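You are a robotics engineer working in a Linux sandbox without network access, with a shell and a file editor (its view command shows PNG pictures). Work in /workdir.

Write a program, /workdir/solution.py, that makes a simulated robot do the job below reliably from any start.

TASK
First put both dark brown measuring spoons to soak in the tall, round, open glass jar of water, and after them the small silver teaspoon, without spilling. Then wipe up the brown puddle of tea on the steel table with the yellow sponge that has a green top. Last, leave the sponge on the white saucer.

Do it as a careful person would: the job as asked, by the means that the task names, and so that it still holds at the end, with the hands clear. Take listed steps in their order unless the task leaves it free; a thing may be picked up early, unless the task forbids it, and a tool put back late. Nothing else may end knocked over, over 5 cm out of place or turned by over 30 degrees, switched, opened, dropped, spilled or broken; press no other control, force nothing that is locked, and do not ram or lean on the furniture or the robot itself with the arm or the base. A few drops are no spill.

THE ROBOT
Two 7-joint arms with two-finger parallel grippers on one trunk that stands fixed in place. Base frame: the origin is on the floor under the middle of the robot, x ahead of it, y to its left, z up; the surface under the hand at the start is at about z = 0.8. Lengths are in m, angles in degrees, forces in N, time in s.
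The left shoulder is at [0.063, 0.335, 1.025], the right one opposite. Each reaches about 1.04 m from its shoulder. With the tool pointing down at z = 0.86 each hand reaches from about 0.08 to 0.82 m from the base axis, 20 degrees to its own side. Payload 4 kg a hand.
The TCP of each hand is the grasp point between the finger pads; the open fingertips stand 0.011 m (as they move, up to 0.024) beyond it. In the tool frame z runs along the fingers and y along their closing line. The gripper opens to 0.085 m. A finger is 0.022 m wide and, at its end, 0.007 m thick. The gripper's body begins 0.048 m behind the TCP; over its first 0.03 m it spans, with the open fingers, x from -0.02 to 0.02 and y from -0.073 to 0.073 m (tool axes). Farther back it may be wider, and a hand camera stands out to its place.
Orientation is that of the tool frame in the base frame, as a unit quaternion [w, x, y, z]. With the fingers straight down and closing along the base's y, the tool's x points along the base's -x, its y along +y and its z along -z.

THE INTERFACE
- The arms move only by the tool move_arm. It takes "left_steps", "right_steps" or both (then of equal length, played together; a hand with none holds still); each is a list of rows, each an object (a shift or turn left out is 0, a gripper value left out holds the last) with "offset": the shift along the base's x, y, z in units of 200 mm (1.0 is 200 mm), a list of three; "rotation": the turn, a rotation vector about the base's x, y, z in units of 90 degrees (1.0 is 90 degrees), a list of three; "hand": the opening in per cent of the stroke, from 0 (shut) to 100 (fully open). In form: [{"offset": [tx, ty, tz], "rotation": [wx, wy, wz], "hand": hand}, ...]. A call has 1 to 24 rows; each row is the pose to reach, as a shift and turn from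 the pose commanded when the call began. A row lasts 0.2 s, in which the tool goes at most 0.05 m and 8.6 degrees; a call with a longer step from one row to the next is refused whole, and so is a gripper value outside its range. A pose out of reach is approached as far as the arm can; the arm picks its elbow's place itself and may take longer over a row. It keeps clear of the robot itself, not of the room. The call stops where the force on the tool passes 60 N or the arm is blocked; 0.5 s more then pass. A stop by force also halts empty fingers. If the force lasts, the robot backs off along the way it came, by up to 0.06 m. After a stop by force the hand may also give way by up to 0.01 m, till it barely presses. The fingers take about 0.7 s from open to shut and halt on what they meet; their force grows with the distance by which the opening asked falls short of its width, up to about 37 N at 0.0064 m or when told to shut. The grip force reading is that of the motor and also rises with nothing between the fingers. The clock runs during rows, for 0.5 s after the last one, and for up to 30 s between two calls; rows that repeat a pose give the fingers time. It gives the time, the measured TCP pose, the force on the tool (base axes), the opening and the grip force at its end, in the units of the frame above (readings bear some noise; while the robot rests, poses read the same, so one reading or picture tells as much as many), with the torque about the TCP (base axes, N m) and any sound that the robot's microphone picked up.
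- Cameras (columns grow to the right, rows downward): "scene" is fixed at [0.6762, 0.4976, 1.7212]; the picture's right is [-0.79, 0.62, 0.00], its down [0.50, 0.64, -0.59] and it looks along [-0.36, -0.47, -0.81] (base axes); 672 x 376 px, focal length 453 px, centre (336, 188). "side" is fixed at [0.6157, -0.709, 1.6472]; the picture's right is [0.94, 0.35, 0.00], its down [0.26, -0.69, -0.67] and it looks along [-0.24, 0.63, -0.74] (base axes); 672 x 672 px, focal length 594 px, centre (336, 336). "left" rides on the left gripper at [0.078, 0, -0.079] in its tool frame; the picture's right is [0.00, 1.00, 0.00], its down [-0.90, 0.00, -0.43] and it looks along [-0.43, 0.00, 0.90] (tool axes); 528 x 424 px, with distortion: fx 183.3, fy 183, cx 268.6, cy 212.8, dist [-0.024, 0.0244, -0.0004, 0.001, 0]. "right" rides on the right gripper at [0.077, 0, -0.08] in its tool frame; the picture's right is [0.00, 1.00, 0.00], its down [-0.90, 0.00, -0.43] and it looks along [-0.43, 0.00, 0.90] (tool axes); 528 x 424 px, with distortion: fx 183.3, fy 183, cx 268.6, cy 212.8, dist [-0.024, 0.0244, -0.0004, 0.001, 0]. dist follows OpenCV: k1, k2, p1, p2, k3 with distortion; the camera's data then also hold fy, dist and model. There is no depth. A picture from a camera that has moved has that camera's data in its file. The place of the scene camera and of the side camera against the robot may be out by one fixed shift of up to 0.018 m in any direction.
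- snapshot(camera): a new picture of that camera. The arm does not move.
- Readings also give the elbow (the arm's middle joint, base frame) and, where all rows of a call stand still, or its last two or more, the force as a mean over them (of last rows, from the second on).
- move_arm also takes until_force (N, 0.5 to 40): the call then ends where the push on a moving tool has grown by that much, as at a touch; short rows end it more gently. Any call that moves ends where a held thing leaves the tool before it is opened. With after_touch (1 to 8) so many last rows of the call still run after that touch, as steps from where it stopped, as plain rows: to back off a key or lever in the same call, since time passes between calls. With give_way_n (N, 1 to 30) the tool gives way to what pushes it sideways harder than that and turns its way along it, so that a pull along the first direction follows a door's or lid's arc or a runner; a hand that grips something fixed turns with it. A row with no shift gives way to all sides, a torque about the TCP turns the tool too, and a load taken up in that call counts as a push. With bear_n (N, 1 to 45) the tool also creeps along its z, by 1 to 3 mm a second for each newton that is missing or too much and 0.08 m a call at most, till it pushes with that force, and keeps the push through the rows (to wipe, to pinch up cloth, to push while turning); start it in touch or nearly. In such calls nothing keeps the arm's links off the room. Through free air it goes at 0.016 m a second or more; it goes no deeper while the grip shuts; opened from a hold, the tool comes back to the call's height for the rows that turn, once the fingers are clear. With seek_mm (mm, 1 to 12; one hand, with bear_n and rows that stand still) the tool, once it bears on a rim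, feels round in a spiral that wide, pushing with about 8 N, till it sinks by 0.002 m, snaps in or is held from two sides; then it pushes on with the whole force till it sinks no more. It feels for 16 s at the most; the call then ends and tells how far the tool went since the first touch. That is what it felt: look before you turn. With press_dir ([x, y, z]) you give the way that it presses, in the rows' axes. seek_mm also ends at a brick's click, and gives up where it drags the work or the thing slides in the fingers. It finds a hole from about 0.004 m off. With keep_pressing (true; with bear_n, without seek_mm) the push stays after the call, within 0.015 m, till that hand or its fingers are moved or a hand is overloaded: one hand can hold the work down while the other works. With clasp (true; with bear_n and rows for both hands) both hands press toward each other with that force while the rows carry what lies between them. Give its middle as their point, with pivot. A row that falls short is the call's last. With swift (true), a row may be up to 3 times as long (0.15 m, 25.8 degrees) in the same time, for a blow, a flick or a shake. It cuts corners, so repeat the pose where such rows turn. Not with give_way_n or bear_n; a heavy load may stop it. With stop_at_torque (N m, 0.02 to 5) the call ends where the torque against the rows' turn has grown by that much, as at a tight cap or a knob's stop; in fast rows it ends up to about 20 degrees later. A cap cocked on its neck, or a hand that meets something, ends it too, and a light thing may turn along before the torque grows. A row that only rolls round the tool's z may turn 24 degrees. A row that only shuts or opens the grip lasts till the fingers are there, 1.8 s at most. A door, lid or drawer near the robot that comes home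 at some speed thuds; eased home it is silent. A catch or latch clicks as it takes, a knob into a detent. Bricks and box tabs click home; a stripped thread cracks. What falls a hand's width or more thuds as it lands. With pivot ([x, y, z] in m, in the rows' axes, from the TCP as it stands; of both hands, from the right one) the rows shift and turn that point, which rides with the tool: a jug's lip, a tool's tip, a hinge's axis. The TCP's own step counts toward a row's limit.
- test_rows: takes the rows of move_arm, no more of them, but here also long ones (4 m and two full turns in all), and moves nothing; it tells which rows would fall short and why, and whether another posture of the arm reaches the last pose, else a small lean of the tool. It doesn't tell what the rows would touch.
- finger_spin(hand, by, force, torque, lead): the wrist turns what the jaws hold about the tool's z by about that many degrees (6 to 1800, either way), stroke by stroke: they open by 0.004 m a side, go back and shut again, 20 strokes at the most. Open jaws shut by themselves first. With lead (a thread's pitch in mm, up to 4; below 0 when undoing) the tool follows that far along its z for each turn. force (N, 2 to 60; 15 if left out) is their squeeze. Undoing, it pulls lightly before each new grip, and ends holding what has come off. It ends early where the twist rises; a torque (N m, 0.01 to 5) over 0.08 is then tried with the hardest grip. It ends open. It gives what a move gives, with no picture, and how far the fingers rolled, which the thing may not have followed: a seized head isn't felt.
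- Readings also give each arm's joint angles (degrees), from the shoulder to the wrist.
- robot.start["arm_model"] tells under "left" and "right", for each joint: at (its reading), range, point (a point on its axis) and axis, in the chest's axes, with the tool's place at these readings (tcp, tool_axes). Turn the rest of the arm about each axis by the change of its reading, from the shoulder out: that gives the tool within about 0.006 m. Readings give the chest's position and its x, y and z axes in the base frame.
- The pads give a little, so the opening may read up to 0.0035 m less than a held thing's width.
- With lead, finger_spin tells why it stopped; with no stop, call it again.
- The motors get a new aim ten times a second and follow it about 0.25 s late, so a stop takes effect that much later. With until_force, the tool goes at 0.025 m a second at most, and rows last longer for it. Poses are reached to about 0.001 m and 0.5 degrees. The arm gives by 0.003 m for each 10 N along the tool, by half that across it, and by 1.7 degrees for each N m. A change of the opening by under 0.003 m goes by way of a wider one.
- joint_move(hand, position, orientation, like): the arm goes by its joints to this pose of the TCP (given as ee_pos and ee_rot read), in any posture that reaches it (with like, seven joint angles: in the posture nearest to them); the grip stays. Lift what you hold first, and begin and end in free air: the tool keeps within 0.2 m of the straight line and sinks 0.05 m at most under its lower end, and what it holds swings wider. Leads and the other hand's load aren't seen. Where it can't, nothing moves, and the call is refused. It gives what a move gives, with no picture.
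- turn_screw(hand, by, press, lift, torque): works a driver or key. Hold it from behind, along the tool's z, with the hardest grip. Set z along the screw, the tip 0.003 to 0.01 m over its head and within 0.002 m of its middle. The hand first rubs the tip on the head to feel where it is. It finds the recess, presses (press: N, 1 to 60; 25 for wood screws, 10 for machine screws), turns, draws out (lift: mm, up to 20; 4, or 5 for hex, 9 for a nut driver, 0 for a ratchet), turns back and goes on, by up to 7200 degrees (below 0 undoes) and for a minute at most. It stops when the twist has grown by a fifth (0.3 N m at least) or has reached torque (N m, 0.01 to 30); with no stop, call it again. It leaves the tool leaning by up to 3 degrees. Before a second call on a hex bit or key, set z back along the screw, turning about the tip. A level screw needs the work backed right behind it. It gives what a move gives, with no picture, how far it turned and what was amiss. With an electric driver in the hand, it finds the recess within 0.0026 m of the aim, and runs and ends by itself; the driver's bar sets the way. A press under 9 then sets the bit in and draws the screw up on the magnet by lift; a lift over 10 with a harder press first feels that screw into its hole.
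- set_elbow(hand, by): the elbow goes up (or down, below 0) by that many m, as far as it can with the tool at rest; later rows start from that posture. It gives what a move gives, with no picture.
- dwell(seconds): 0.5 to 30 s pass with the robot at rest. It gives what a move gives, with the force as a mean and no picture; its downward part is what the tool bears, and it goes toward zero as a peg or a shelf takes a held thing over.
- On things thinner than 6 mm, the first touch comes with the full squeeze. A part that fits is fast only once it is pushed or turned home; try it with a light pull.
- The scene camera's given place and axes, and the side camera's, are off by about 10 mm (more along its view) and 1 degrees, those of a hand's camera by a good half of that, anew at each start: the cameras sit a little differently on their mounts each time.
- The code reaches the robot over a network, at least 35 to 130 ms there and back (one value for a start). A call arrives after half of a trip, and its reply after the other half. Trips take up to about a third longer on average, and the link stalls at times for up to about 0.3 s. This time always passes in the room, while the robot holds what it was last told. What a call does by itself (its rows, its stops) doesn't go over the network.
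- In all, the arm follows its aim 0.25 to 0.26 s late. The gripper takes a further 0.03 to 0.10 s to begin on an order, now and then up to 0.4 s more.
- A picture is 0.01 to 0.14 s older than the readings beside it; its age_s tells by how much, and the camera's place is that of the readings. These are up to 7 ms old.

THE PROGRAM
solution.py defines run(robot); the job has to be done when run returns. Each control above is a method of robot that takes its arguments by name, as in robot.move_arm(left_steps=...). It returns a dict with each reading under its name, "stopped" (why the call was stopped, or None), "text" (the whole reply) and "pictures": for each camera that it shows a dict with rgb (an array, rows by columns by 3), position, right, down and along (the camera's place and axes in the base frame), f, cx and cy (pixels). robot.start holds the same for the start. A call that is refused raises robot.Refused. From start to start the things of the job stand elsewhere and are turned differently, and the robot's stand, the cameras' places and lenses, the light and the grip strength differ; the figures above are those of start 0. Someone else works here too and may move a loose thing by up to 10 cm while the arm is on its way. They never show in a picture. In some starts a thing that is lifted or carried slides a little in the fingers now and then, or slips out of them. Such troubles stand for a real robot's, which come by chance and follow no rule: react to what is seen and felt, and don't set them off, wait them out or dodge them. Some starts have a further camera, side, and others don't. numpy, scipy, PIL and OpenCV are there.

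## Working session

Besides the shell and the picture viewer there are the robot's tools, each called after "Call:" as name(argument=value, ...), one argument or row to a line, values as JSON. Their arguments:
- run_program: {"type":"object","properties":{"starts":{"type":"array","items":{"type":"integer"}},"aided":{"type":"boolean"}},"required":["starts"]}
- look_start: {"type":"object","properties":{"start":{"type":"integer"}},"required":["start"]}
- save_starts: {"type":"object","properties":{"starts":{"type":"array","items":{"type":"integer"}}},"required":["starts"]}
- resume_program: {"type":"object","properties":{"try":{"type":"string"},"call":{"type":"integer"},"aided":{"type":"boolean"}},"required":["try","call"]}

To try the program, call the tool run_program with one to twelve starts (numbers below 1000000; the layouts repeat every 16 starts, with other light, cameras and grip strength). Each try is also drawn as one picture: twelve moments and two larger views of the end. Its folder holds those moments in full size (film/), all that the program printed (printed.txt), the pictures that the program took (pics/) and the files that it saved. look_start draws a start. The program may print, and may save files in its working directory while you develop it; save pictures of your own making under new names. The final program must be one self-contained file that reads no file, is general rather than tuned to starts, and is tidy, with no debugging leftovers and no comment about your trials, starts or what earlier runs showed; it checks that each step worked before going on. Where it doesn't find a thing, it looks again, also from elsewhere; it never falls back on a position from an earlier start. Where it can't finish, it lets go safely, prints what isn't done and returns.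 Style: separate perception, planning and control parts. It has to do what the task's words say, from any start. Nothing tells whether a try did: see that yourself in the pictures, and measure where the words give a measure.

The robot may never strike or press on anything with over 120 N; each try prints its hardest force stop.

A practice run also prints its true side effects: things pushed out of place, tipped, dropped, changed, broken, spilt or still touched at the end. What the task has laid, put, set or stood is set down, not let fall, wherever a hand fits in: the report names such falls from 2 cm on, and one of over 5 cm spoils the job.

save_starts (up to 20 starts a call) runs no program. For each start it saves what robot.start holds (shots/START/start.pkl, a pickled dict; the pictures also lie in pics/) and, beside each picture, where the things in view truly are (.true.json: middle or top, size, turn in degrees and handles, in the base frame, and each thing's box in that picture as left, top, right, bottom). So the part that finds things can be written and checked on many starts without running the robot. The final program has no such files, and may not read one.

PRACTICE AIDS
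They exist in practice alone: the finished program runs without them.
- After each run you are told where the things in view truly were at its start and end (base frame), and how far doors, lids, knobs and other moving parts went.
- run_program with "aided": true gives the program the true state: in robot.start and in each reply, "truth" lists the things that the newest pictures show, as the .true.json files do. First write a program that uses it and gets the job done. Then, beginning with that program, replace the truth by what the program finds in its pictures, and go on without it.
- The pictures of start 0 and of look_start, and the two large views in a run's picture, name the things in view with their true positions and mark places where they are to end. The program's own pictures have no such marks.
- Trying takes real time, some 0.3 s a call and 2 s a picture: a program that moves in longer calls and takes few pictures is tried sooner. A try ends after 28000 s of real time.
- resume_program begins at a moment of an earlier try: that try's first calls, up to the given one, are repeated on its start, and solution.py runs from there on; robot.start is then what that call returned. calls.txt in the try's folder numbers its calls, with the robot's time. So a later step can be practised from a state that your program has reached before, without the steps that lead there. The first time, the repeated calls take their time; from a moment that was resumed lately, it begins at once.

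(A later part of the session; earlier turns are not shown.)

```bash
cd /workdir/src; wc -l *.py; cat a_head.py b_kin.py
```

```text
  177 a_head.py
  137 b_kin.py
  478 c_see.py
  313 d_plan.py
  102 e_ctl.py
  113 x_aided.py
   34 x_collect.py
 1354 total
"""Soak three spoons in the jar, wipe up the tea, leave the sponge on the saucer.

Parts: the things, geometry and kinematics, perception, planning, control, the job.
Lengths are in metres and angles in degrees, all in the robot's base frame.
"""
import copy
import functools
import itertools
from dataclasses import dataclass, field, replace

import cv2
import numpy as np
from scipy import fft, ndimage, optimize
from scipy.spatial import ConvexHull
from scipy.spatial.transform import Rotation

# ======================================================================================
# The things
# ======================================================================================

TABLE_Z = 0.80
JAR_RADIUS, JAR_INNER_RADIUS = 0.05, 0.047
JAR_FLOOR_Z, WATER_Z, JAR_RIM_Z = TABLE_Z + 0.004, TABLE_Z + 0.078, TABLE_Z + 0.164
HANDLES_TOP_Z = TABLE_Z + 0.2
SPONGE_LENGTH, SPONGE_WIDTH, SPONGE_HEIGHT = 0.09, 0.06, 0.032
SAUCER_RADIUS, SAUCER_HEIGHT, SAUCER_BED_Z = 0.075, 0.02, TABLE_Z + 0.007


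@dataclass(frozen=True)
class SpoonKind:
    """The shape of a lying spoon; handle lists (distance from the end, width, height) along the handle."""
    name: str
    length: float
    handle: tuple
    bowl_length: float
    bowl_width: float
    bowl_height: float
    bowl_depth: float
    grip_at: float
    dark: bool

    @property
    def bowl_at(self):
        return self.length - self.bowl_length / 2

    def width(self, along):
        return np.interp(along, *np.array(self.handle)[:, [0, 1]].T)

    def height(self, along):
        return np.interp(along, *np.array(self.handle)[:, [0, 2]].T)


MEASURING_SPOON = SpoonKind(
    "measuring spoon", 0.19, ((0, 0.02, 0.002), (0.046, 0.0175, 0.0066), (0.054, 0.0087, 0.0075),
                              (0.136, 0.0087, 0.016), (0.152, 0.015, 0.018)),
    bowl_length=0.04, bowl_width=0.04, bowl_height=0.0195, bowl_depth=0.0195, grip_at=0.013, dark=True)
TEASPOON = SpoonKind(
    "teaspoon", 0.14, ((0, 0.009, 0.001), (0.04, 0.008, 0.0035), (0.07, 0.006, 0.009), (0.094, 0.005, 0.009)),
    bowl_length=0.046, bowl_width=0.029, bowl_height=0.007, bowl_depth=0.006, grip_at=0.056, dark=False)
FACE_DOWN_SPOON = replace(MEASURING_SPOON, handle=tuple((*row[:2], 0.002) for row in MEASURING_SPOON.handle),
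                          bowl_height=0.003, bowl_depth=-0.0195)
WAYS_TO_LIE = {MEASURING_SPOON: (MEASURING_SPOON, FACE_DOWN_SPOON), TEASPOON: (TEASPOON,)}


@dataclass
class Spoon:
    """A spoon on the table: its middle and the direction of its bowl."""
    kind: SpoonKind
    middle: np.ndarray
    angle: float

    @property
    def place(self):
        return np.array([*self.middle, self.angle])

    def point(self, along, height=0.0):
        """A point of its middle line, measured from the end of the handle."""
        return np.array([*(self.middle + (along - self.kind.length / 2) * heading(self.angle)), TABLE_Z + height])

    @property
    def end(self):
        return self.point(0, self.kind.height(0))

    @property
    def bowl(self):
        return self.point(self.kind.bowl_at, self.kind.bowl_height)


@dataclass
class Hold:
    """A spoon in the fingers; axes and origin take a spoon that lies along x at (0, 0) to the tool frame."""
    kind: SpoonKind
    axes: np.ndarray
    origin: np.ndarray

    @classmethod
    def taken(cls, spoon, pose):
        to_tool = tool_axes(pose).T
        return cls(spoon.kind, to_tool @ turn(2, spoon.angle), to_tool @ ([*spoon.middle, 0] - pose[:3]))

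    def slipped(self, pivot, dx, dz=0.0, twist=0.0, dy=0.0):
        pinch, turned = np.array([0, 0, 0.021]), turn(1, pivot) @ turn(2, twist)
        return Hold(self.kind, turned @ self.axes, turned @ (self.origin - pinch) + pinch + [dx, dy, dz])

    def in_tool(self, points):
        return points @ self.axes.T + self.origin

    @property
    def end(self):
        return self.in_tool(Spoon(self.kind, np.zeros(2), 0).end)

    @property
    def bowl(self):
        return self.in_tool(Spoon(self.kind, np.zeros(2), 0).bowl)

    @property
    def angle(self):
        """From the fingers' direction toward the camera's side."""
        x, _, z = self.bowl - self.end
        return np.degrees(np.arctan2(x, z))

    def points(self):
        """Points on the spoon's skin, in the tool frame."""
        kind, lying = self.kind, Spoon(self.kind, np.zeros(2), 0)
        handle = [lying.point(along, kind.height(along)) + [0, side * kind.width(along) / 2, 0]
                  for along in np.arange(0, kind.length - kind.bowl_length, 0.014) for side in (-1, 1)]
        bowl = [lying.bowl + [size * x * kind.bowl_length / 2, size * y * kind.bowl_width / 2, -depth * kind.bowl_depth]
                for size, depth, step in ((1, 0, 30), (0.75, 0.66, 60), (0, 1, 360))
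                for x, y in heading(np.arange(0, 360, step))]
        return self.in_tool(np.array(handle + bowl))


@dataclass
class Sponge:
    middle: np.ndarray
    angle: float


@dataclass
class Scene:
    """What has been found on the table. standing holds (bowl, end) of the spoons in the jar, from the jar's axis."""
    jar: np.ndarray = None
    spoons: list = field(default_factory=list)
    standing: list = field(default_factory=list)
    sponge: Sponge = None
    saucer: np.ndarray = None
    puddle: np.ndarray = None
    open_ground: list = field(default_factory=list)

    def lying(self, kind):
        return [spoon for spoon in self.spoons if spoon.kind.name == kind.name]

    def forget(self, spoons):
        self.spoons = [spoon for spoon in self.spoons if not any(spoon is other for other in spoons)]

    def blocks(self):
        """Each thing with its outline as a rounded segment, and the height of its top."""
        if self.jar is not None:
            radius, top = (JAR_RADIUS + 0.008, HANDLES_TOP_Z) if self.standing else (JAR_RADIUS, JAR_RIM_Z)
            yield self.jar, self.jar, self.jar, radius, top
        if self.saucer is not None:
            yield self.saucer, self.saucer, self.saucer, SAUCER_RADIUS, TABLE_Z + SAUCER_HEIGHT
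        if self.sponge is not None:
            half = 0.025 * heading(self.sponge.angle)
            yield self.sponge, self.sponge.middle - half, self.sponge.middle + half, 0.035, TABLE_Z + SPONGE_HEIGHT
        for spoon in self.spoons:
            top = TABLE_Z + abs(spoon.kind.bowl_depth) + 0.005
            yield spoon, spoon.end[:2], spoon.bowl[:2], spoon.kind.width(0) / 2, top
            yield spoon, spoon.bowl[:2], spoon.bowl[:2], spoon.kind.bowl_width / 2, top

    def note_open_ground(self):
        """The table between the things of the job is free; beyond them anything may stand."""
        ring = heading(np.arange(0, 360, 30))
        for _, a, b, radius, _ in self.blocks():
            self.open_ground += [*(a + (radius + 0.03) * ring), *(b + (radius + 0.03) * ring)]
        if self.puddle is not None:
            self.open_ground += list(self.puddle.mean(0) + 0.1 * ring)

# ======================================================================================
# Geometry and kinematics
#
# A pose is [x, y, z, yaw, pitch, roll]. With all angles zero the fingers point down and
# the hand camera is on the robot's side. A positive pitch swings the fingers toward the
# yaw's direction, so that the camera comes to lie underneath. The yaw is not wrapped.
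# ======================================================================================

MIRROR = {"left": -1, "right": 1}
UPPER_ARM, FOREARM, WRIST_TO_TCP = 0.4208, 0.3143, 0.3095
JOINT_LOW = np.array([-150, -110, -1, 14, -158, 20, -158])
JOINT_HIGH = np.array([150, 110, 1, 140, 158, 113, 158])
CAMERA_IN_TOOL = np.array([0.077, 0.0, -0.08])
FULL_OPENING = 0.085


def turn(axis, angle):
    """Rotation matrices about a base axis (0, 1, 2), for any array of angles."""
    angle = np.radians(angle)
    i, j = (axis + 1) % 3, (axis + 2) % 3
    matrix = np.zeros(np.shape(angle) + (3, 3))
    matrix[..., axis, axis] = 1
    matrix[..., i, i] = matrix[..., j, j] = np.cos(angle)
    matrix[..., j, i] = np.sin(angle)
    matrix[..., i, j] = -np.sin(angle)
    return matrix


def tool_axes(pose):
    pose = np.asarray(pose, float)
    return turn(2, pose[..., 3]) @ turn(0, pose[..., 5]) @ turn(1, 180 - pose[..., 4])


def heading(angle):
    angle = np.radians(angle)
    return np.stack([np.cos(angle), np.sin(angle)], -1)


def bearing(vector):
    vector = np.asarray(vector)
    return np.degrees(np.arctan2(vector[..., 1], vector[..., 0]))


def wrap(angle, period=360):
    return (angle + period / 2) % period - period / 2


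def distance(a, b):
    return np.linalg.norm(np.asarray(a)[..., :2] - np.asarray(b)[..., :2], axis=-1)


def segment_distance(points, a, b):
    along = np.clip((points - a) @ (b - a) / max((b - a) @ (b - a), 1e-12), 0, 1)
    return np.linalg.norm(points - a - along[..., None] * (b - a), axis=-1)


def placed(poses, points):
    """Points fixed to the tool, at each of the poses."""
    poses = np.atleast_2d(poses)
    return points @ np.swapaxes(tool_axes(poses), 1, 2) + poses[:, None, :3]


def pose_placing(point_in_tool, point, yaw, pitch=0.0, roll=0.0):
    """The pose that brings a point fixed to the tool to a point in the room."""
    pose = np.array([0, 0, 0, yaw, pitch, roll], float)
    pose[:3] = np.asarray(point) - tool_axes(pose) @ point_in_tool
    return pose


def shifted(pose, dx=0.0, dy=0.0, dz=0.0):
    return pose + np.array([dx, dy, dz, 0, 0, 0])


def at_height(pose, z):
    return shifted(pose, dz=z - pose[2])


def shoulder(side):
    return np.array([0.06, -0.33 * MIRROR[side], 1.0247])


def joint_angles(side, poses):
    """Inverse kinematics with the elbow straight up; NaN where a pose is out of reach."""
    poses = np.atleast_2d(poses)
    axes = tool_axes(poses)
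    wrist = poses[:, :3] - WRIST_TO_TCP * axes[:, :, 2] - shoulder(side)
    reach = np.linalg.norm(wrist, axis=1)
    with np.errstate(invalid="ignore"):
        elbow = 180 - np.degrees(np.arccos((UPPER_ARM**2 + FOREARM**2 - reach**2) / (2 * UPPER_ARM * FOREARM)))
        lift = np.degrees(np.arccos(wrist[:, 2] / reach)
                          - np.arccos((UPPER_ARM**2 + reach**2 - FOREARM**2) / (2 * UPPER_ARM * reach)))
    swing = bearing(wrist)
    rest = np.swapaxes(turn(2, swing) @ turn(1, lift + elbow), 1, 2) @ axes @ turn(2, 180)
    first = np.degrees(np.arctan2(rest[:, 1, 2], rest[:, 0, 2]))
    bend = np.degrees(np.arccos(np.clip(rest[:, 2, 2], -1, 1)))
    last = np.degrees(np.arctan2(rest[:, 2, 1], -rest[:, 2, 0]))
    sign = MIRROR[side]
    return np.stack([sign * swing, lift, 0 * lift, elbow, -sign * first, bend, -sign * last], 1)


def joint_margins(side, poses):
    """Degrees left to the nearest joint limit at each pose; far below zero where the arm can't get there."""
    poses = np.atleast_2d(poses)
    angles = joint_angles(side, poses)
    margins = np.delete(np.minimum(angles - JOINT_LOW, JOINT_HIGH - angles), 2, axis=1).min(1)
    same_turn = np.abs(poses[:, 3] - rough_yaw(side, angles[:, 0], angles[:, 6])) < 180
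    return np.where(same_turn, margins, -99.0)


def rough_yaw(side, first_joint, last_joint):
    """Tells which whole turn an unwrapped yaw is in."""
    return MIRROR[side] * (first_joint + last_joint - 180)


def joint_margin(side, path):
    """The least margin along a finely sampled path."""
    jumps = np.abs(np.diff(joint_angles(side, path), axis=0))
    return -99.0 if (jumps > 30).any() else float(joint_margins(side, path).min())


def path_lengths(waypoints, step, turn_step):
    """Running length of a path, counted in steps of the given size."""
    change = np.diff(waypoints, axis=0)
    size = np.maximum(np.linalg.norm(change[:, :3], axis=1) / step,
                      np.linalg.norm(change[:, 3:], axis=1) / turn_step)
    return np.concatenate([[0], np.cumsum(size + 1e-9)])


def poses_along(waypoints, lengths, at):
    return np.stack([np.interp(at, lengths, column) for column in np.asarray(waypoints).T], 1)


def sample_path(waypoints, step=0.02, turn_step=6.0):
    lengths = path_lengths(waypoints, step, turn_step)
    return poses_along(waypoints, lengths, np.union1d(np.arange(0, lengths[-1], 1.0), lengths))
```

```bash
cd /workdir/src; cat c_see.py
```

```text
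# ======================================================================================
# Perception: pictures and outlines
# ======================================================================================

CELL = 0.0025


@dataclass(frozen=True)
class Cue:
    """What marks a thing's edge: a mix of log colours that is lower inside it or, with no mix, any contrast.

    Edges steeper than faint (per pixel) all count much alike.
    """
    mix: tuple
    faint: float
    blur: float = 0.8

    def edges(self, light):
        """The gradient, and the field that weights() is tested against."""
        channel = cv2.GaussianBlur(light @ np.float32(self.mix or (1 / 3,) * 3), (0, 0), self.blur)
        gx, gy = (cv2.Sobel(channel, cv2.CV_32F, *order, scale=1 / 8) for order in ((1, 0), (0, 1)))
        gradient = np.dstack([gx, gy])
        if self.mix:
            return gradient, gradient / np.sqrt(gx * gx + gy * gy + self.faint**2)[..., None]
        grain = cv2.GaussianBlur(np.dstack([gx * gx - gy * gy, 2 * gx * gy, gx * gx + gy * gy]), (0, 0), 0.6)
        return gradient, grain[..., :2] / (grain[..., 2:] + self.faint**2)

    def weights(self, normals):
        x, y = normals[..., 0], normals[..., 1]
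        return normals if self.mix else np.stack([x * x - y * y, 2 * x * y], -1)


DARK = Cue((1 / 3, 1 / 3, 1 / 3), 0.06)
WATER_BLUE = Cue((1, -0.5, -0.5), 0.008, blur=1.2)
GREEN = Cue((1, -1, 0), 0.04)
CONTRAST = Cue((), 0.012)


def sample(image, pixels):
    flat = pixels.reshape(-1, 2).T[::-1]
    channels = np.moveaxis(np.atleast_3d(image), 2, 0)
    values = [ndimage.map_coordinates(channel, flat, order=1, mode="nearest") for channel in channels]
    return np.stack(values, -1).reshape(*pixels.shape[:-1], -1)


class View:
    """A picture of a hand camera; mount is the camera's place and rotation vector in the tool frame."""

    def __init__(self, picture, tool_pose, mount):
        self.picture = picture
        self.light = np.log(picture["rgb"].astype(np.float32) + 12)
        self.edges = functools.cache(lambda cue, light=self.light: cue.edges(light))
        self.focal = np.array([picture["f"], picture.get("fy", picture["f"])])
        self.centre = np.array([picture["cx"], picture["cy"]])
        self.distortion = picture.get("dist", np.zeros(5))
        self.last_free_row = picture["cy"] + 0.1 * picture["f"]
        self.place(tool_pose, mount)

    def place(self, tool_pose, mount):
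        self.tool_pose, self.mount = tool_pose, mount
        axes = tool_axes(tool_pose)
        self.position = tool_pose[:3] + axes @ mount[:3]
        self.axes = axes @ Rotation.from_rotvec(mount[3:]).as_matrix()
        return self

    def with_mount(self, mount):
        return copy.copy(self).place(self.tool_pose, mount)

    def in_tool_frame(self):
        """The same view for things fixed to the tool, which may lie between the fingers."""
        return self.down_to(1.1).place(np.array([0, 0, 0, 0, 180, 0]), self.mount)

    def down_to(self, slope):
        """The same view, used only as far as this below the picture's centre (in focal lengths)."""
        view = copy.copy(self)
        view.last_free_row = self.centre[1] + slope * self.focal[1]
        return view

    def project(self, points):
        """Pixels of the points; those behind the camera land far outside the picture."""
        x, y, depth = np.moveaxis((points - self.position) @ self.axes, -1, 0)
        x, y = (np.where(depth > 0.01, np.clip(v / np.maximum(depth, 0.01), -3, 3), 3) for v in (x, y))
        k1, k2, p1, p2, k3 = self.distortion
        r2 = np.minimum(x * x + y * y, 4)
        gain = 1 + r2 * (k1 + r2 * (k2 + r2 * k3))
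        bent = [x * gain + 2 * p1 * x * y + p2 * (r2 + 2 * x * x), y * gain + p1 * (r2 + 2 * y * y) + 2 * p2 * x * y]
        return np.stack(bent, -1) * self.focal + self.centre

    def shows(self, pixels):
        """True for pixels inside the picture and above the fingers."""
        return (pixels > 2).all(-1) & (pixels[..., 0] < self.light.shape[1] - 3) & (pixels[..., 1] < self.last_free_row)

    def from_above(self, grid, z):
        """The picture laid flat on a level plane, and the part of that which it shows."""
        pixels = self.project(np.dstack([grid, np.full(grid.shape[:2], z)])).astype(np.float32)
        return cv2.remap(self.light, pixels, None, cv2.INTER_LINEAR, borderMode=cv2.BORDER_REPLICATE), self.shows(pixels)


def ground_grid(low, high):
    """The (x, y) of each cell of a map; x grows with the column and y with the row."""
    return np.dstack(np.meshgrid(np.arange(low[0], high[0], CELL), np.arange(low[1], high[1], CELL)))


def grid_round(middle, reach):
    return ground_grid(middle[:2] - reach, middle[:2] + reach)


@dataclass
class Outline:
    """Points on a thing's edges, with the edges' directions (anticlockwise as seen).

    part numbers the pieces that are judged apart.
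    """
    points: np.ndarray
    tangents: np.ndarray
    part: np.ndarray
    cue: Cue

    @classmethod
    def of(cls, curves, cue, parts=None):
        """From a list of polylines."""
        steps = np.vstack([np.diff(curve, axis=0) for curve in curves])
        return cls(np.vstack([(curve[1:] + curve[:-1]) / 2 for curve in curves]),
                   steps / np.linalg.norm(steps, axis=1, keepdims=True),
                   np.repeat(parts or range(len(curves)), [len(curve) - 1 for curve in curves]), cue)

    def moved(self, axes, origin):
        return replace(self, points=self.points @ axes.T + origin, tangents=self.tangents @ axes.T)

    def only(self, chosen):
        return Outline(self.points[chosen], self.tangents[chosen], self.part[chosen], self.cue)

    def at(self, place):
        """Lying at (x, y, angle), or at (x, y) if it is round."""
        return self.moved(turn(2, place[2] if len(place) > 2 else 0), [*place[:2], 0])

    def projected(self, view):
        """Its pixels, and its outward normals there."""
        pixels = view.project(self.points)
        along = view.project(self.points + 0.001 * self.tangents) - pixels
        return pixels, along[:, ::-1] * [-1, 1] / (np.linalg.norm(along, axis=1, keepdims=True) + 1e-9)

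    def support(self, view):
        """How well each point lies on an edge of the picture (1 at best), and whether it is in view."""
        pixels, normals = self.projected(view)
        shown = view.shows(pixels)
        return (sample(view.edges(self.cue)[1], pixels) * self.cue.weights(normals)).sum(1) * shown, shown

    def score(self, views):
        return sum(self.support(view)[0].mean() for view in views)

    def visible_score(self, view, least_share):
        """The mean support of what is in view, for an outline of which a part is hidden."""
        support, shown = self.support(view)
        return support.sum() / max(shown.sum(), least_share * len(shown))

    def part_scores(self, views):
        """The mean support of each part; low for a part of which little is in view."""
        support, shown = np.sum([self.support(view) for view in views], axis=0)
        return np.bincount(self.part, support) / np.maximum(np.bincount(self.part, shown), 0.7 * np.bincount(self.part))

    def nearest_edges(self, view, reach):
        """The strongest edge within reach (pixels) of each point: its pixel, and its normal or zero if there is none."""
        pixels, normals = self.projected(view)
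        steps = np.arange(-reach, reach + 0.1, 0.2)
        rise = (sample(view.edges(self.cue)[0], pixels[:, None] + steps[:, None] * normals[:, None]) * normals[:, None]).sum(-1)
        rise = rise if self.cue.mix else np.abs(rise)
        peak = np.maximum(rise - 0.7 * rise.max(1, keepdims=True), 0) + 1e-9
        found = view.shows(pixels) & (rise.max(1) > np.maximum(rise[:, [0, -1]].max(1), self.cue.faint / 2))
        return pixels + (peak @ steps / peak.sum(1))[:, None] * normals, normals * found[:, None]


def ellipse(middle, half_length, half_width, count, first=0, last=360):
    flat = heading(np.linspace(first, last, count + 1)) * [half_length, half_width]
    return np.column_stack([flat, np.zeros(count + 1)]) + middle


def search(views, outline, grid, angles, count, allowed=True):
    """The likeliest places (x, y, angle) of an outline on a map."""
    parts = [outline.part == part for part in np.unique(outline.part)]
    reach = int(np.linalg.norm(outline.points[:, :2], axis=1).max() / CELL) + 2
    shape = [fft.next_fast_len(size + reach, real=True) for size in grid.shape[:2]]
    spectra = []
    for part in parts:
        flat = [view.from_above(grid, outline.points[part, 2].mean()) for view in views]
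        total = sum(outline.cue.edges(light)[1] * (shown & allowed)[..., None] for light, shown in flat)
        total = total / np.sqrt(np.maximum(sum(shown for _, shown in flat), 1))[..., None]
        spectra.append(fft.rfft2(np.moveaxis(np.float32(total), 2, 0), shape))
    best, best_angle = np.full(grid.shape[:2], -np.inf), np.zeros(grid.shape[:2])
    for angle in angles:
        turned = outline.at((0, 0, angle))
        weights = outline.cue.weights(turned.tangents[:, 1::-1] * [1, -1])
        columns, rows = -np.round(turned.points[:, :2] / CELL).astype(int).T
        kernels = np.zeros((len(parts), 2, *shape), np.float32)
        for kernel, part in zip(kernels, parts):
            np.add.at(kernel, (slice(None), rows[part], columns[part]), weights[part].T / part.sum())
        matches = fft.irfft2((fft.rfft2(kernels) * spectra).sum(1), shape)[:, :grid.shape[0], :grid.shape[1]]
        score = matches.mean(0) + matches.min(0)
        best_angle[score > best] = angle
        best = np.maximum(best, score)
    peaks = np.argwhere(best == ndimage.maximum_filter(best, 9))
    peaks = peaks[np.argsort(-best[tuple(peaks.T)])[:count]]
    return [np.array([*grid[row, column], best_angle[row, column]]) for row, column in peaks]


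def climb(score, start, steps):
    """The nearest maximum of a score; steps gives the size of each value's first changes."""
    start, steps = np.asarray(start, float), np.asarray(steps, float)
    simplex = np.vstack([np.zeros(len(steps)), np.eye(len(steps))])
    result = optimize.minimize(lambda change: -score(start + change * steps), simplex[0], method="Nelder-Mead",
                               options={"initial_simplex": simplex, "xatol": 0.03, "fatol": 1e-3})
    return start + result.x * steps


def fit_to_edges(model, start, spread, reaches):
    """The values that lay a model on the pictures' edges; model(values) lists (view, outline, weight)."""
    def misfit(change, values, edges):
        values = values + change * spread
        offsets = [weight * ((view.project(outline.points) - pixels) * normals).sum(1)
                   for (view, outline, weight), (pixels, normals) in zip(model(values), edges)]
        return np.concatenate([*offsets, (values - start) / spread])

    values = start
    for reach in reaches:
        edges = [outline.nearest_edges(view, reach) for view, outline, _ in model(values)]
        fit = optimize.least_squares(misfit, np.zeros(len(start)), loss="soft_l1", args=(values, edges), max_nfev=8)
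        values = values + fit.x * spread
    return values


def refine(views, outline, place):
    return climb(lambda place: outline.at(place).score(views), place, [0.002, 0.002, 2])


def locate(views, outline, grid, least, angles=(0,), count=1, allowed=True):
    """(quality, place) of up to count places where each part of the outline scores well enough, best first."""
    places = [refine(views, outline, place) for place in search(views, outline, grid, angles, count + 2, allowed)]
    found = []
    for quality, place in sorted(((outline.at(place).part_scores(views).min(), place) for place in places),
                                 key=lambda entry: -entry[0]):
        if quality >= least and all(distance(place, other) > 0.015 for _, other in found):
            found.append((quality, place))
    return found[:count]


# ======================================================================================
# Perception: the cameras' mounts
# ======================================================================================

def pad_outline():
    """The edges of the wide open finger pads that a hand's own camera sees, in the tool frame."""
    near, far, tip, root = 0.0125, -0.0105, 0.0107, -0.0281
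    face, bevel, back = 0.04285, 0.0434, 0.0487
    lines = np.array([[(near, bevel, root + 0.002), (near, bevel, tip - 0.003)],
                      [(near - 0.003, bevel, tip), (far + 0.003, face, tip)],
                      [(far, face, tip - 0.003), (far, face, root + 0.003)],
                      [(near, back, tip - 0.013), (near, back, root + 0.002)],
                      [(near, back - 0.001, root), (near, bevel + 0.001, root)]])
    lines = np.vstack([lines, lines[:, ::-1] * [1, -1, 1]])
    return Outline.of([np.linspace(a, b, 5 + int(np.linalg.norm(b - a) / 0.002)) for a, b in lines], DARK)


def stated_mount(picture, tool_pose):
    axes = tool_axes(tool_pose)
    turned = np.array([picture[name] for name in ("right", "down", "along")]) @ axes
    return np.concatenate([(picture["position"] - tool_pose[:3]) @ axes, Rotation.from_matrix(turned.T).as_rotvec()])


class Calibration:
    """Finds how a hand camera really sits, from views taken with the fingers wide open."""

    def __init__(self, views):
        """The fingers, which stay put while all else blurs in the pictures' mean, give the camera's shift."""
        mean = {**views[0].picture, "rgb": np.mean([view.picture["rgb"] for view in views], 0)}
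        self.views, self.pads = views, pad_outline()
        self.fingers = View(mean, views[0].tool_pose, views[0].mount).in_tool_frame()
        roughly = replace(self.pads, cue=replace(DARK, blur=2.5))
        shifts = itertools.product(*(np.arange(-reach, reach, 0.003) for reach in (0.021, 0.018, 0.027)))
        self.mount = max((self.fingers.mount + [*shift, 0, 0, 0] for shift in shifts),
                         key=lambda mount: roughly.score([self.fingers.with_mount(mount)]))
        self.refine([], tilt_spread=0.0005)

    def refine(self, things, tilt_spread=0.009):
        """Things on the table, as (outline, place), give its tilt: all views must show them at one place."""
        def model(values):
            mount, places = values[:6], values[6:].reshape(-1, 3)
            views = [view.with_mount(mount) for view in self.views]
            outlines = [outline.at(place) for (outline, _), place in zip(things, places)]
            return [(self.fingers.with_mount(mount), self.pads, 3.0), *itertools.product(views, outlines, [1.0])]

        start = np.concatenate([self.mount, *(place for _, place in things)])
        spread = np.array([0.01] * 3 + [tilt_spread] * 3 + [0.02, 0.02, 10] * len(things))
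        self.mount = fit_to_edges(model, start, spread, (5, 3.5, 2.5, 2))[:6]


# ======================================================================================
# Perception: the things
# ======================================================================================

def spoon_outline(kind):
    """The spoon's middle is over the origin and its bowl lies along x."""
    along = np.arange(0, kind.handle[-1][0], 0.003)
    right = np.column_stack([along, -kind.width(along) / 2, TABLE_Z + kind.height(along)])
    left = (right * [1, -1, 1])[::-1]
    bowl = ellipse([kind.bowl_at, 0, TABLE_Z + kind.bowl_height], kind.bowl_length / 2, kind.bowl_width / 2, 36, -160, 160)
    outline = Outline.of([right, left, np.linspace(left[-1], right[0], 7), bowl], DARK if kind.dark else CONTRAST, [0, 0, 0, 1])
    return outline.at((-kind.length / 2, 0))



def circle_outline(radius, z, cue):
    return Outline.of([ellipse([0, 0, z], radius, radius, 40, first, first + 180) for first in (0, 180)], cue)


def sponge_outline():
    corners = np.array([[x * SPONGE_LENGTH / 2, y * SPONGE_WIDTH / 2, TABLE_Z + SPONGE_HEIGHT]
                        for x, y in ((-1, -1), (1, -1), (1, 1), (-1, 1), (-1, -1))])
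    return Outline.of([np.linspace(a, b, 21)[2:-2] for a, b in itertools.pairwise(corners)], GREEN, [0, 1, 0, 1])


SPOON_OUTLINES = {kind: spoon_outline(kind) for kind in (MEASURING_SPOON, FACE_DOWN_SPOON, TEASPOON)}
WATER_OUTLINE = circle_outline(0.0473, WATER_Z, WATER_BLUE)
SAUCER_OUTLINE = circle_outline(SAUCER_RADIUS, TABLE_Z + SAUCER_HEIGHT, CONTRAST)
SPONGE_OUTLINE = sponge_outline()
TABLE_GRID = ground_grid((0.15, -0.68), (0.95, 0.68))
ALL_ANGLES = np.arange(0, 360, 5)


def find_landmarks(views):
    """The plainest things on the table, as (outline, place); they show up even through roughly known cameras."""
    wanted = ((SPOON_OUTLINES[MEASURING_SPOON], ALL_ANGLES, 2), (SAUCER_OUTLINE, (0,), 1))
    return [(outline, place) for outline, angles, count in wanted
            for _, place in locate(views, outline, TABLE_GRID, 0.4, angles, count)]


def find_jar(views, grid, least=0.45):
    """The glass hardly shows, but the water's surface does."""
    return next((place[:2] for _, place in locate(views, WATER_OUTLINE, grid, least)), None)


def find_saucer(views, grid):
    return next((place[:2] for _, place in locate(views, SAUCER_OUTLINE, grid, 0.6)), None)


def find_sponge(views, grid):
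    found = locate(views, SPONGE_OUTLINE, grid, 0.45, np.arange(0, 180, 9))
    return next((Sponge(place[:2], place[2]) for _, place in found), None)


def find_spoons(views, kind, grid, count, scene):
    """Up to count spoons of a kind that lie on the table, the surest first."""
    allowed = np.ones(grid.shape[:2], bool)
    for thing, a, b, radius, _ in scene.blocks():
        if not (isinstance(thing, Spoon) and thing.kind.name == kind.name) and thing is not scene.saucer:
            allowed &= segment_distance(grid, a, b) > radius + 0.004
    found = []
    for way in WAYS_TO_LIE[kind]:
        if sum(quality > 0.8 for quality, _ in found) < count:
            places = locate(views, SPOON_OUTLINES[way], grid, 0.55 if kind.dark else 0.42, ALL_ANGLES, count, allowed)
            found += [(quality, Spoon(way, place[:2], place[2])) for quality, place in places]
    spoons = []
    for _, spoon in sorted(found, key=lambda entry: -entry[0]):
        if all(distance(spoon.middle, other.middle) > 0.015 for other in spoons):
            spoons.append(spoon)
    return spoons[:count]


def spoon_between_fingers(view, spoon):
    """The spoon as it lies between the open fingers, or None if it is no longer there."""
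    view, outline = view.down_to(0.28), SPOON_OUTLINES[spoon.kind]
    starts = [spoon.place + [*(along * heading(spoon.angle) + aside * heading(spoon.angle + 90)), 0]
              for along in np.arange(-0.006, 0.007, 0.002) for aside in np.arange(-0.005, 0.0051, 0.001)]
    place = refine([view], outline, max(starts, key=lambda place: outline.at(place).score([view])))
    return Spoon(spoon.kind, place[:2], place[2]) if outline.at(place).visible_score(view, 0.4) > 0.45 else None


def find_hold(view, hold):
    """The spoon as it now sits in the fingers, where it may have slid and pivoted; None if it isn't seen."""
    view, whole = view.in_tool_frame(), SPOON_OUTLINES[hold.kind]
    beyond_fingers = whole.only(whole.points[:, 0] + hold.kind.length / 2 > hold.kind.grip_at + 0.014)

    def outline(slip):
        slipped = hold.slipped(*slip)
        return beyond_fingers.moved(slipped.axes, slipped.origin)

    def match(slip):
        return outline(slip).visible_score(view, 0.4) - abs(slip[0]) / 400 - abs(slip[1]) * 4

    trials = itertools.product(np.arange(-40, 31, 2.0), np.arange(-0.018, 0.013, 0.002), [0], [-1, 0, 1], [0])
    slip = fit_to_edges(lambda slip: [(view, outline(slip), 2.0)], np.array(max(trials, key=match)),
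                        np.array([10, 0.005, 0.0005, 1, 0.0005]), (4, 3, 2))
    return hold.slipped(*slip) if outline(slip).visible_score(view, 0.4) > 0.4 else None


def standing_out(view, kind):
    """For each pixel, from 0 to 1, how much darker (or, for silver, brighter) it is than its surroundings."""
    grey = view.picture["rgb"].mean(2).astype(np.uint8)
    rise = view.light.mean(2) - np.log(cv2.medianBlur(grey, 61) + 12.0)
    return np.clip(-rise / 0.2 if kind.dark else rise / 0.1, 0, 1).astype(np.float32)


def possible_stands(kind):
    """All ways (bowl, end) in which a spoon may stand in the jar, from the jar's axis."""
    def disc(radius, step):
        points = np.array(list(itertools.product(np.arange(-radius, radius + 1e-6, step), repeat=2)))
        return points[np.linalg.norm(points, axis=1) <= radius]

    floor = JAR_FLOOR_Z + kind.bowl_length / 2
    bowls = np.array([[*spot, z] for spot in disc(0.033, 0.004) for z in (floor, floor + 0.016, floor + 0.032)])
    ends = disc(0.064, 0.004)
    bowls, ends = np.repeat(bowls, len(ends), 0), np.tile(ends, (len(bowls), 1))
    rise = np.sqrt(np.maximum(kind.bowl_at**2 - distance(bowls, ends) ** 2, 0))
    return np.stack([bowls, np.column_stack([ends, bowls[:, 2] + rise])], 1)


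def find_standing(views, jar, kind, most):
    """The spoons of a kind that stand in the jar, from views of its inside: lines that stand out in all of them."""
    low, step = np.array([-0.07, -0.07, TABLE_Z]), np.array([0.002, 0.002, 0.004])
    voxels = np.moveaxis(np.indices((71, 71, 58)), 0, -1) * step + low + [*jar, 0]
    stands = possible_stands(kind)
    images, pixels = [standing_out(view, kind) for view in views], [view.project(voxels) for view in views]
    found = []
    while len(found) < most:
        filled = np.min([sample(image, at)[..., 0] for image, at in zip(images, pixels)], 0)
        wide = ndimage.uniform_filter(filled, (11, 11, 5))

        def along(values, share):
            points = stands[:, 0] + share * (stands[:, 1] - stands[:, 0])
            return values[tuple(np.round((points - low) / step).astype(int).T)]

        scores = (sum(along(filled, share) for share in np.linspace(0.1, 0.97, 16)) + 4 * along(wide, 0)) / 20
        if scores.max() < 0.5:
            break
        found.append(stands[scores.argmax()])
        for view, image in zip(views, images):
            centres, radii = standing_spheres(found[-1:])
            centres = centres + [*jar, 0]
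            sizes = (radii + 0.002) * view.focal[0] / ((centres - view.position) @ view.axes[:, 2])
            for centre, size in zip(view.project(centres), sizes):
                cv2.circle(image, np.round(centre).astype(int).tolist(), round(size), 0.2, -1)
    return found


def standing_spheres(standing):
    """Centres and radii of balls that together make up the measuring spoons in the jar."""
    kind = MEASURING_SPOON
    along = np.append(np.arange(0, kind.handle[-1][0], 0.006), kind.bowl_at)
    radii = np.append(kind.width(along[:-1]) / 2, kind.bowl_width / 2)
    centres = [end + np.outer(along / kind.bowl_at, bowl - end) for bowl, end in standing]
    return np.reshape(centres, (-1, 3)), np.tile(radii, len(standing))


def tea_patches(views, grid, least_tint):
    """The patches of the table that are tinted like tea, each as its cells' (x, y), the largest first."""
    tints = []
    for view in views:
        light, shown = view.from_above(grid, TABLE_Z)
        if shown.any():
            tint = -np.diff(cv2.GaussianBlur(light, (0, 0), 0.8), axis=2)
            tints.append(np.ma.masked_where(np.dstack([~shown] * 2), tint - np.median(tint[shown], 0)))
    red, yellow = np.moveaxis(np.ma.median(np.ma.stack(tints), 0).filled(0), 2, 0)
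    labels, count = ndimage.label((yellow > least_tint) & (red > 0) & (red < yellow))
    return sorted((grid[labels == label] for label in range(1, count + 1)), key=len, reverse=True)


def find_puddle(views, sponge):
    patches = [patch for patch in tea_patches(views, TABLE_GRID, 0.11)
               if len(patch) * CELL**2 > 0.001 and (sponge is None or distance(patch.mean(0), sponge.middle) > 0.065)]
    return next(iter(patches), None)


def find_tea_left(views, puddle):
    """The cells in and round the puddle's place that still show tea."""
    patches = tea_patches(views, grid_round(puddle.mean(0), 0.15), 0.07)
    return np.vstack([np.zeros((0, 2))] + [patch for patch in patches if len(patch) >= 3
                                           and distance(patch.mean(0), puddle).min() < 0.04])
```

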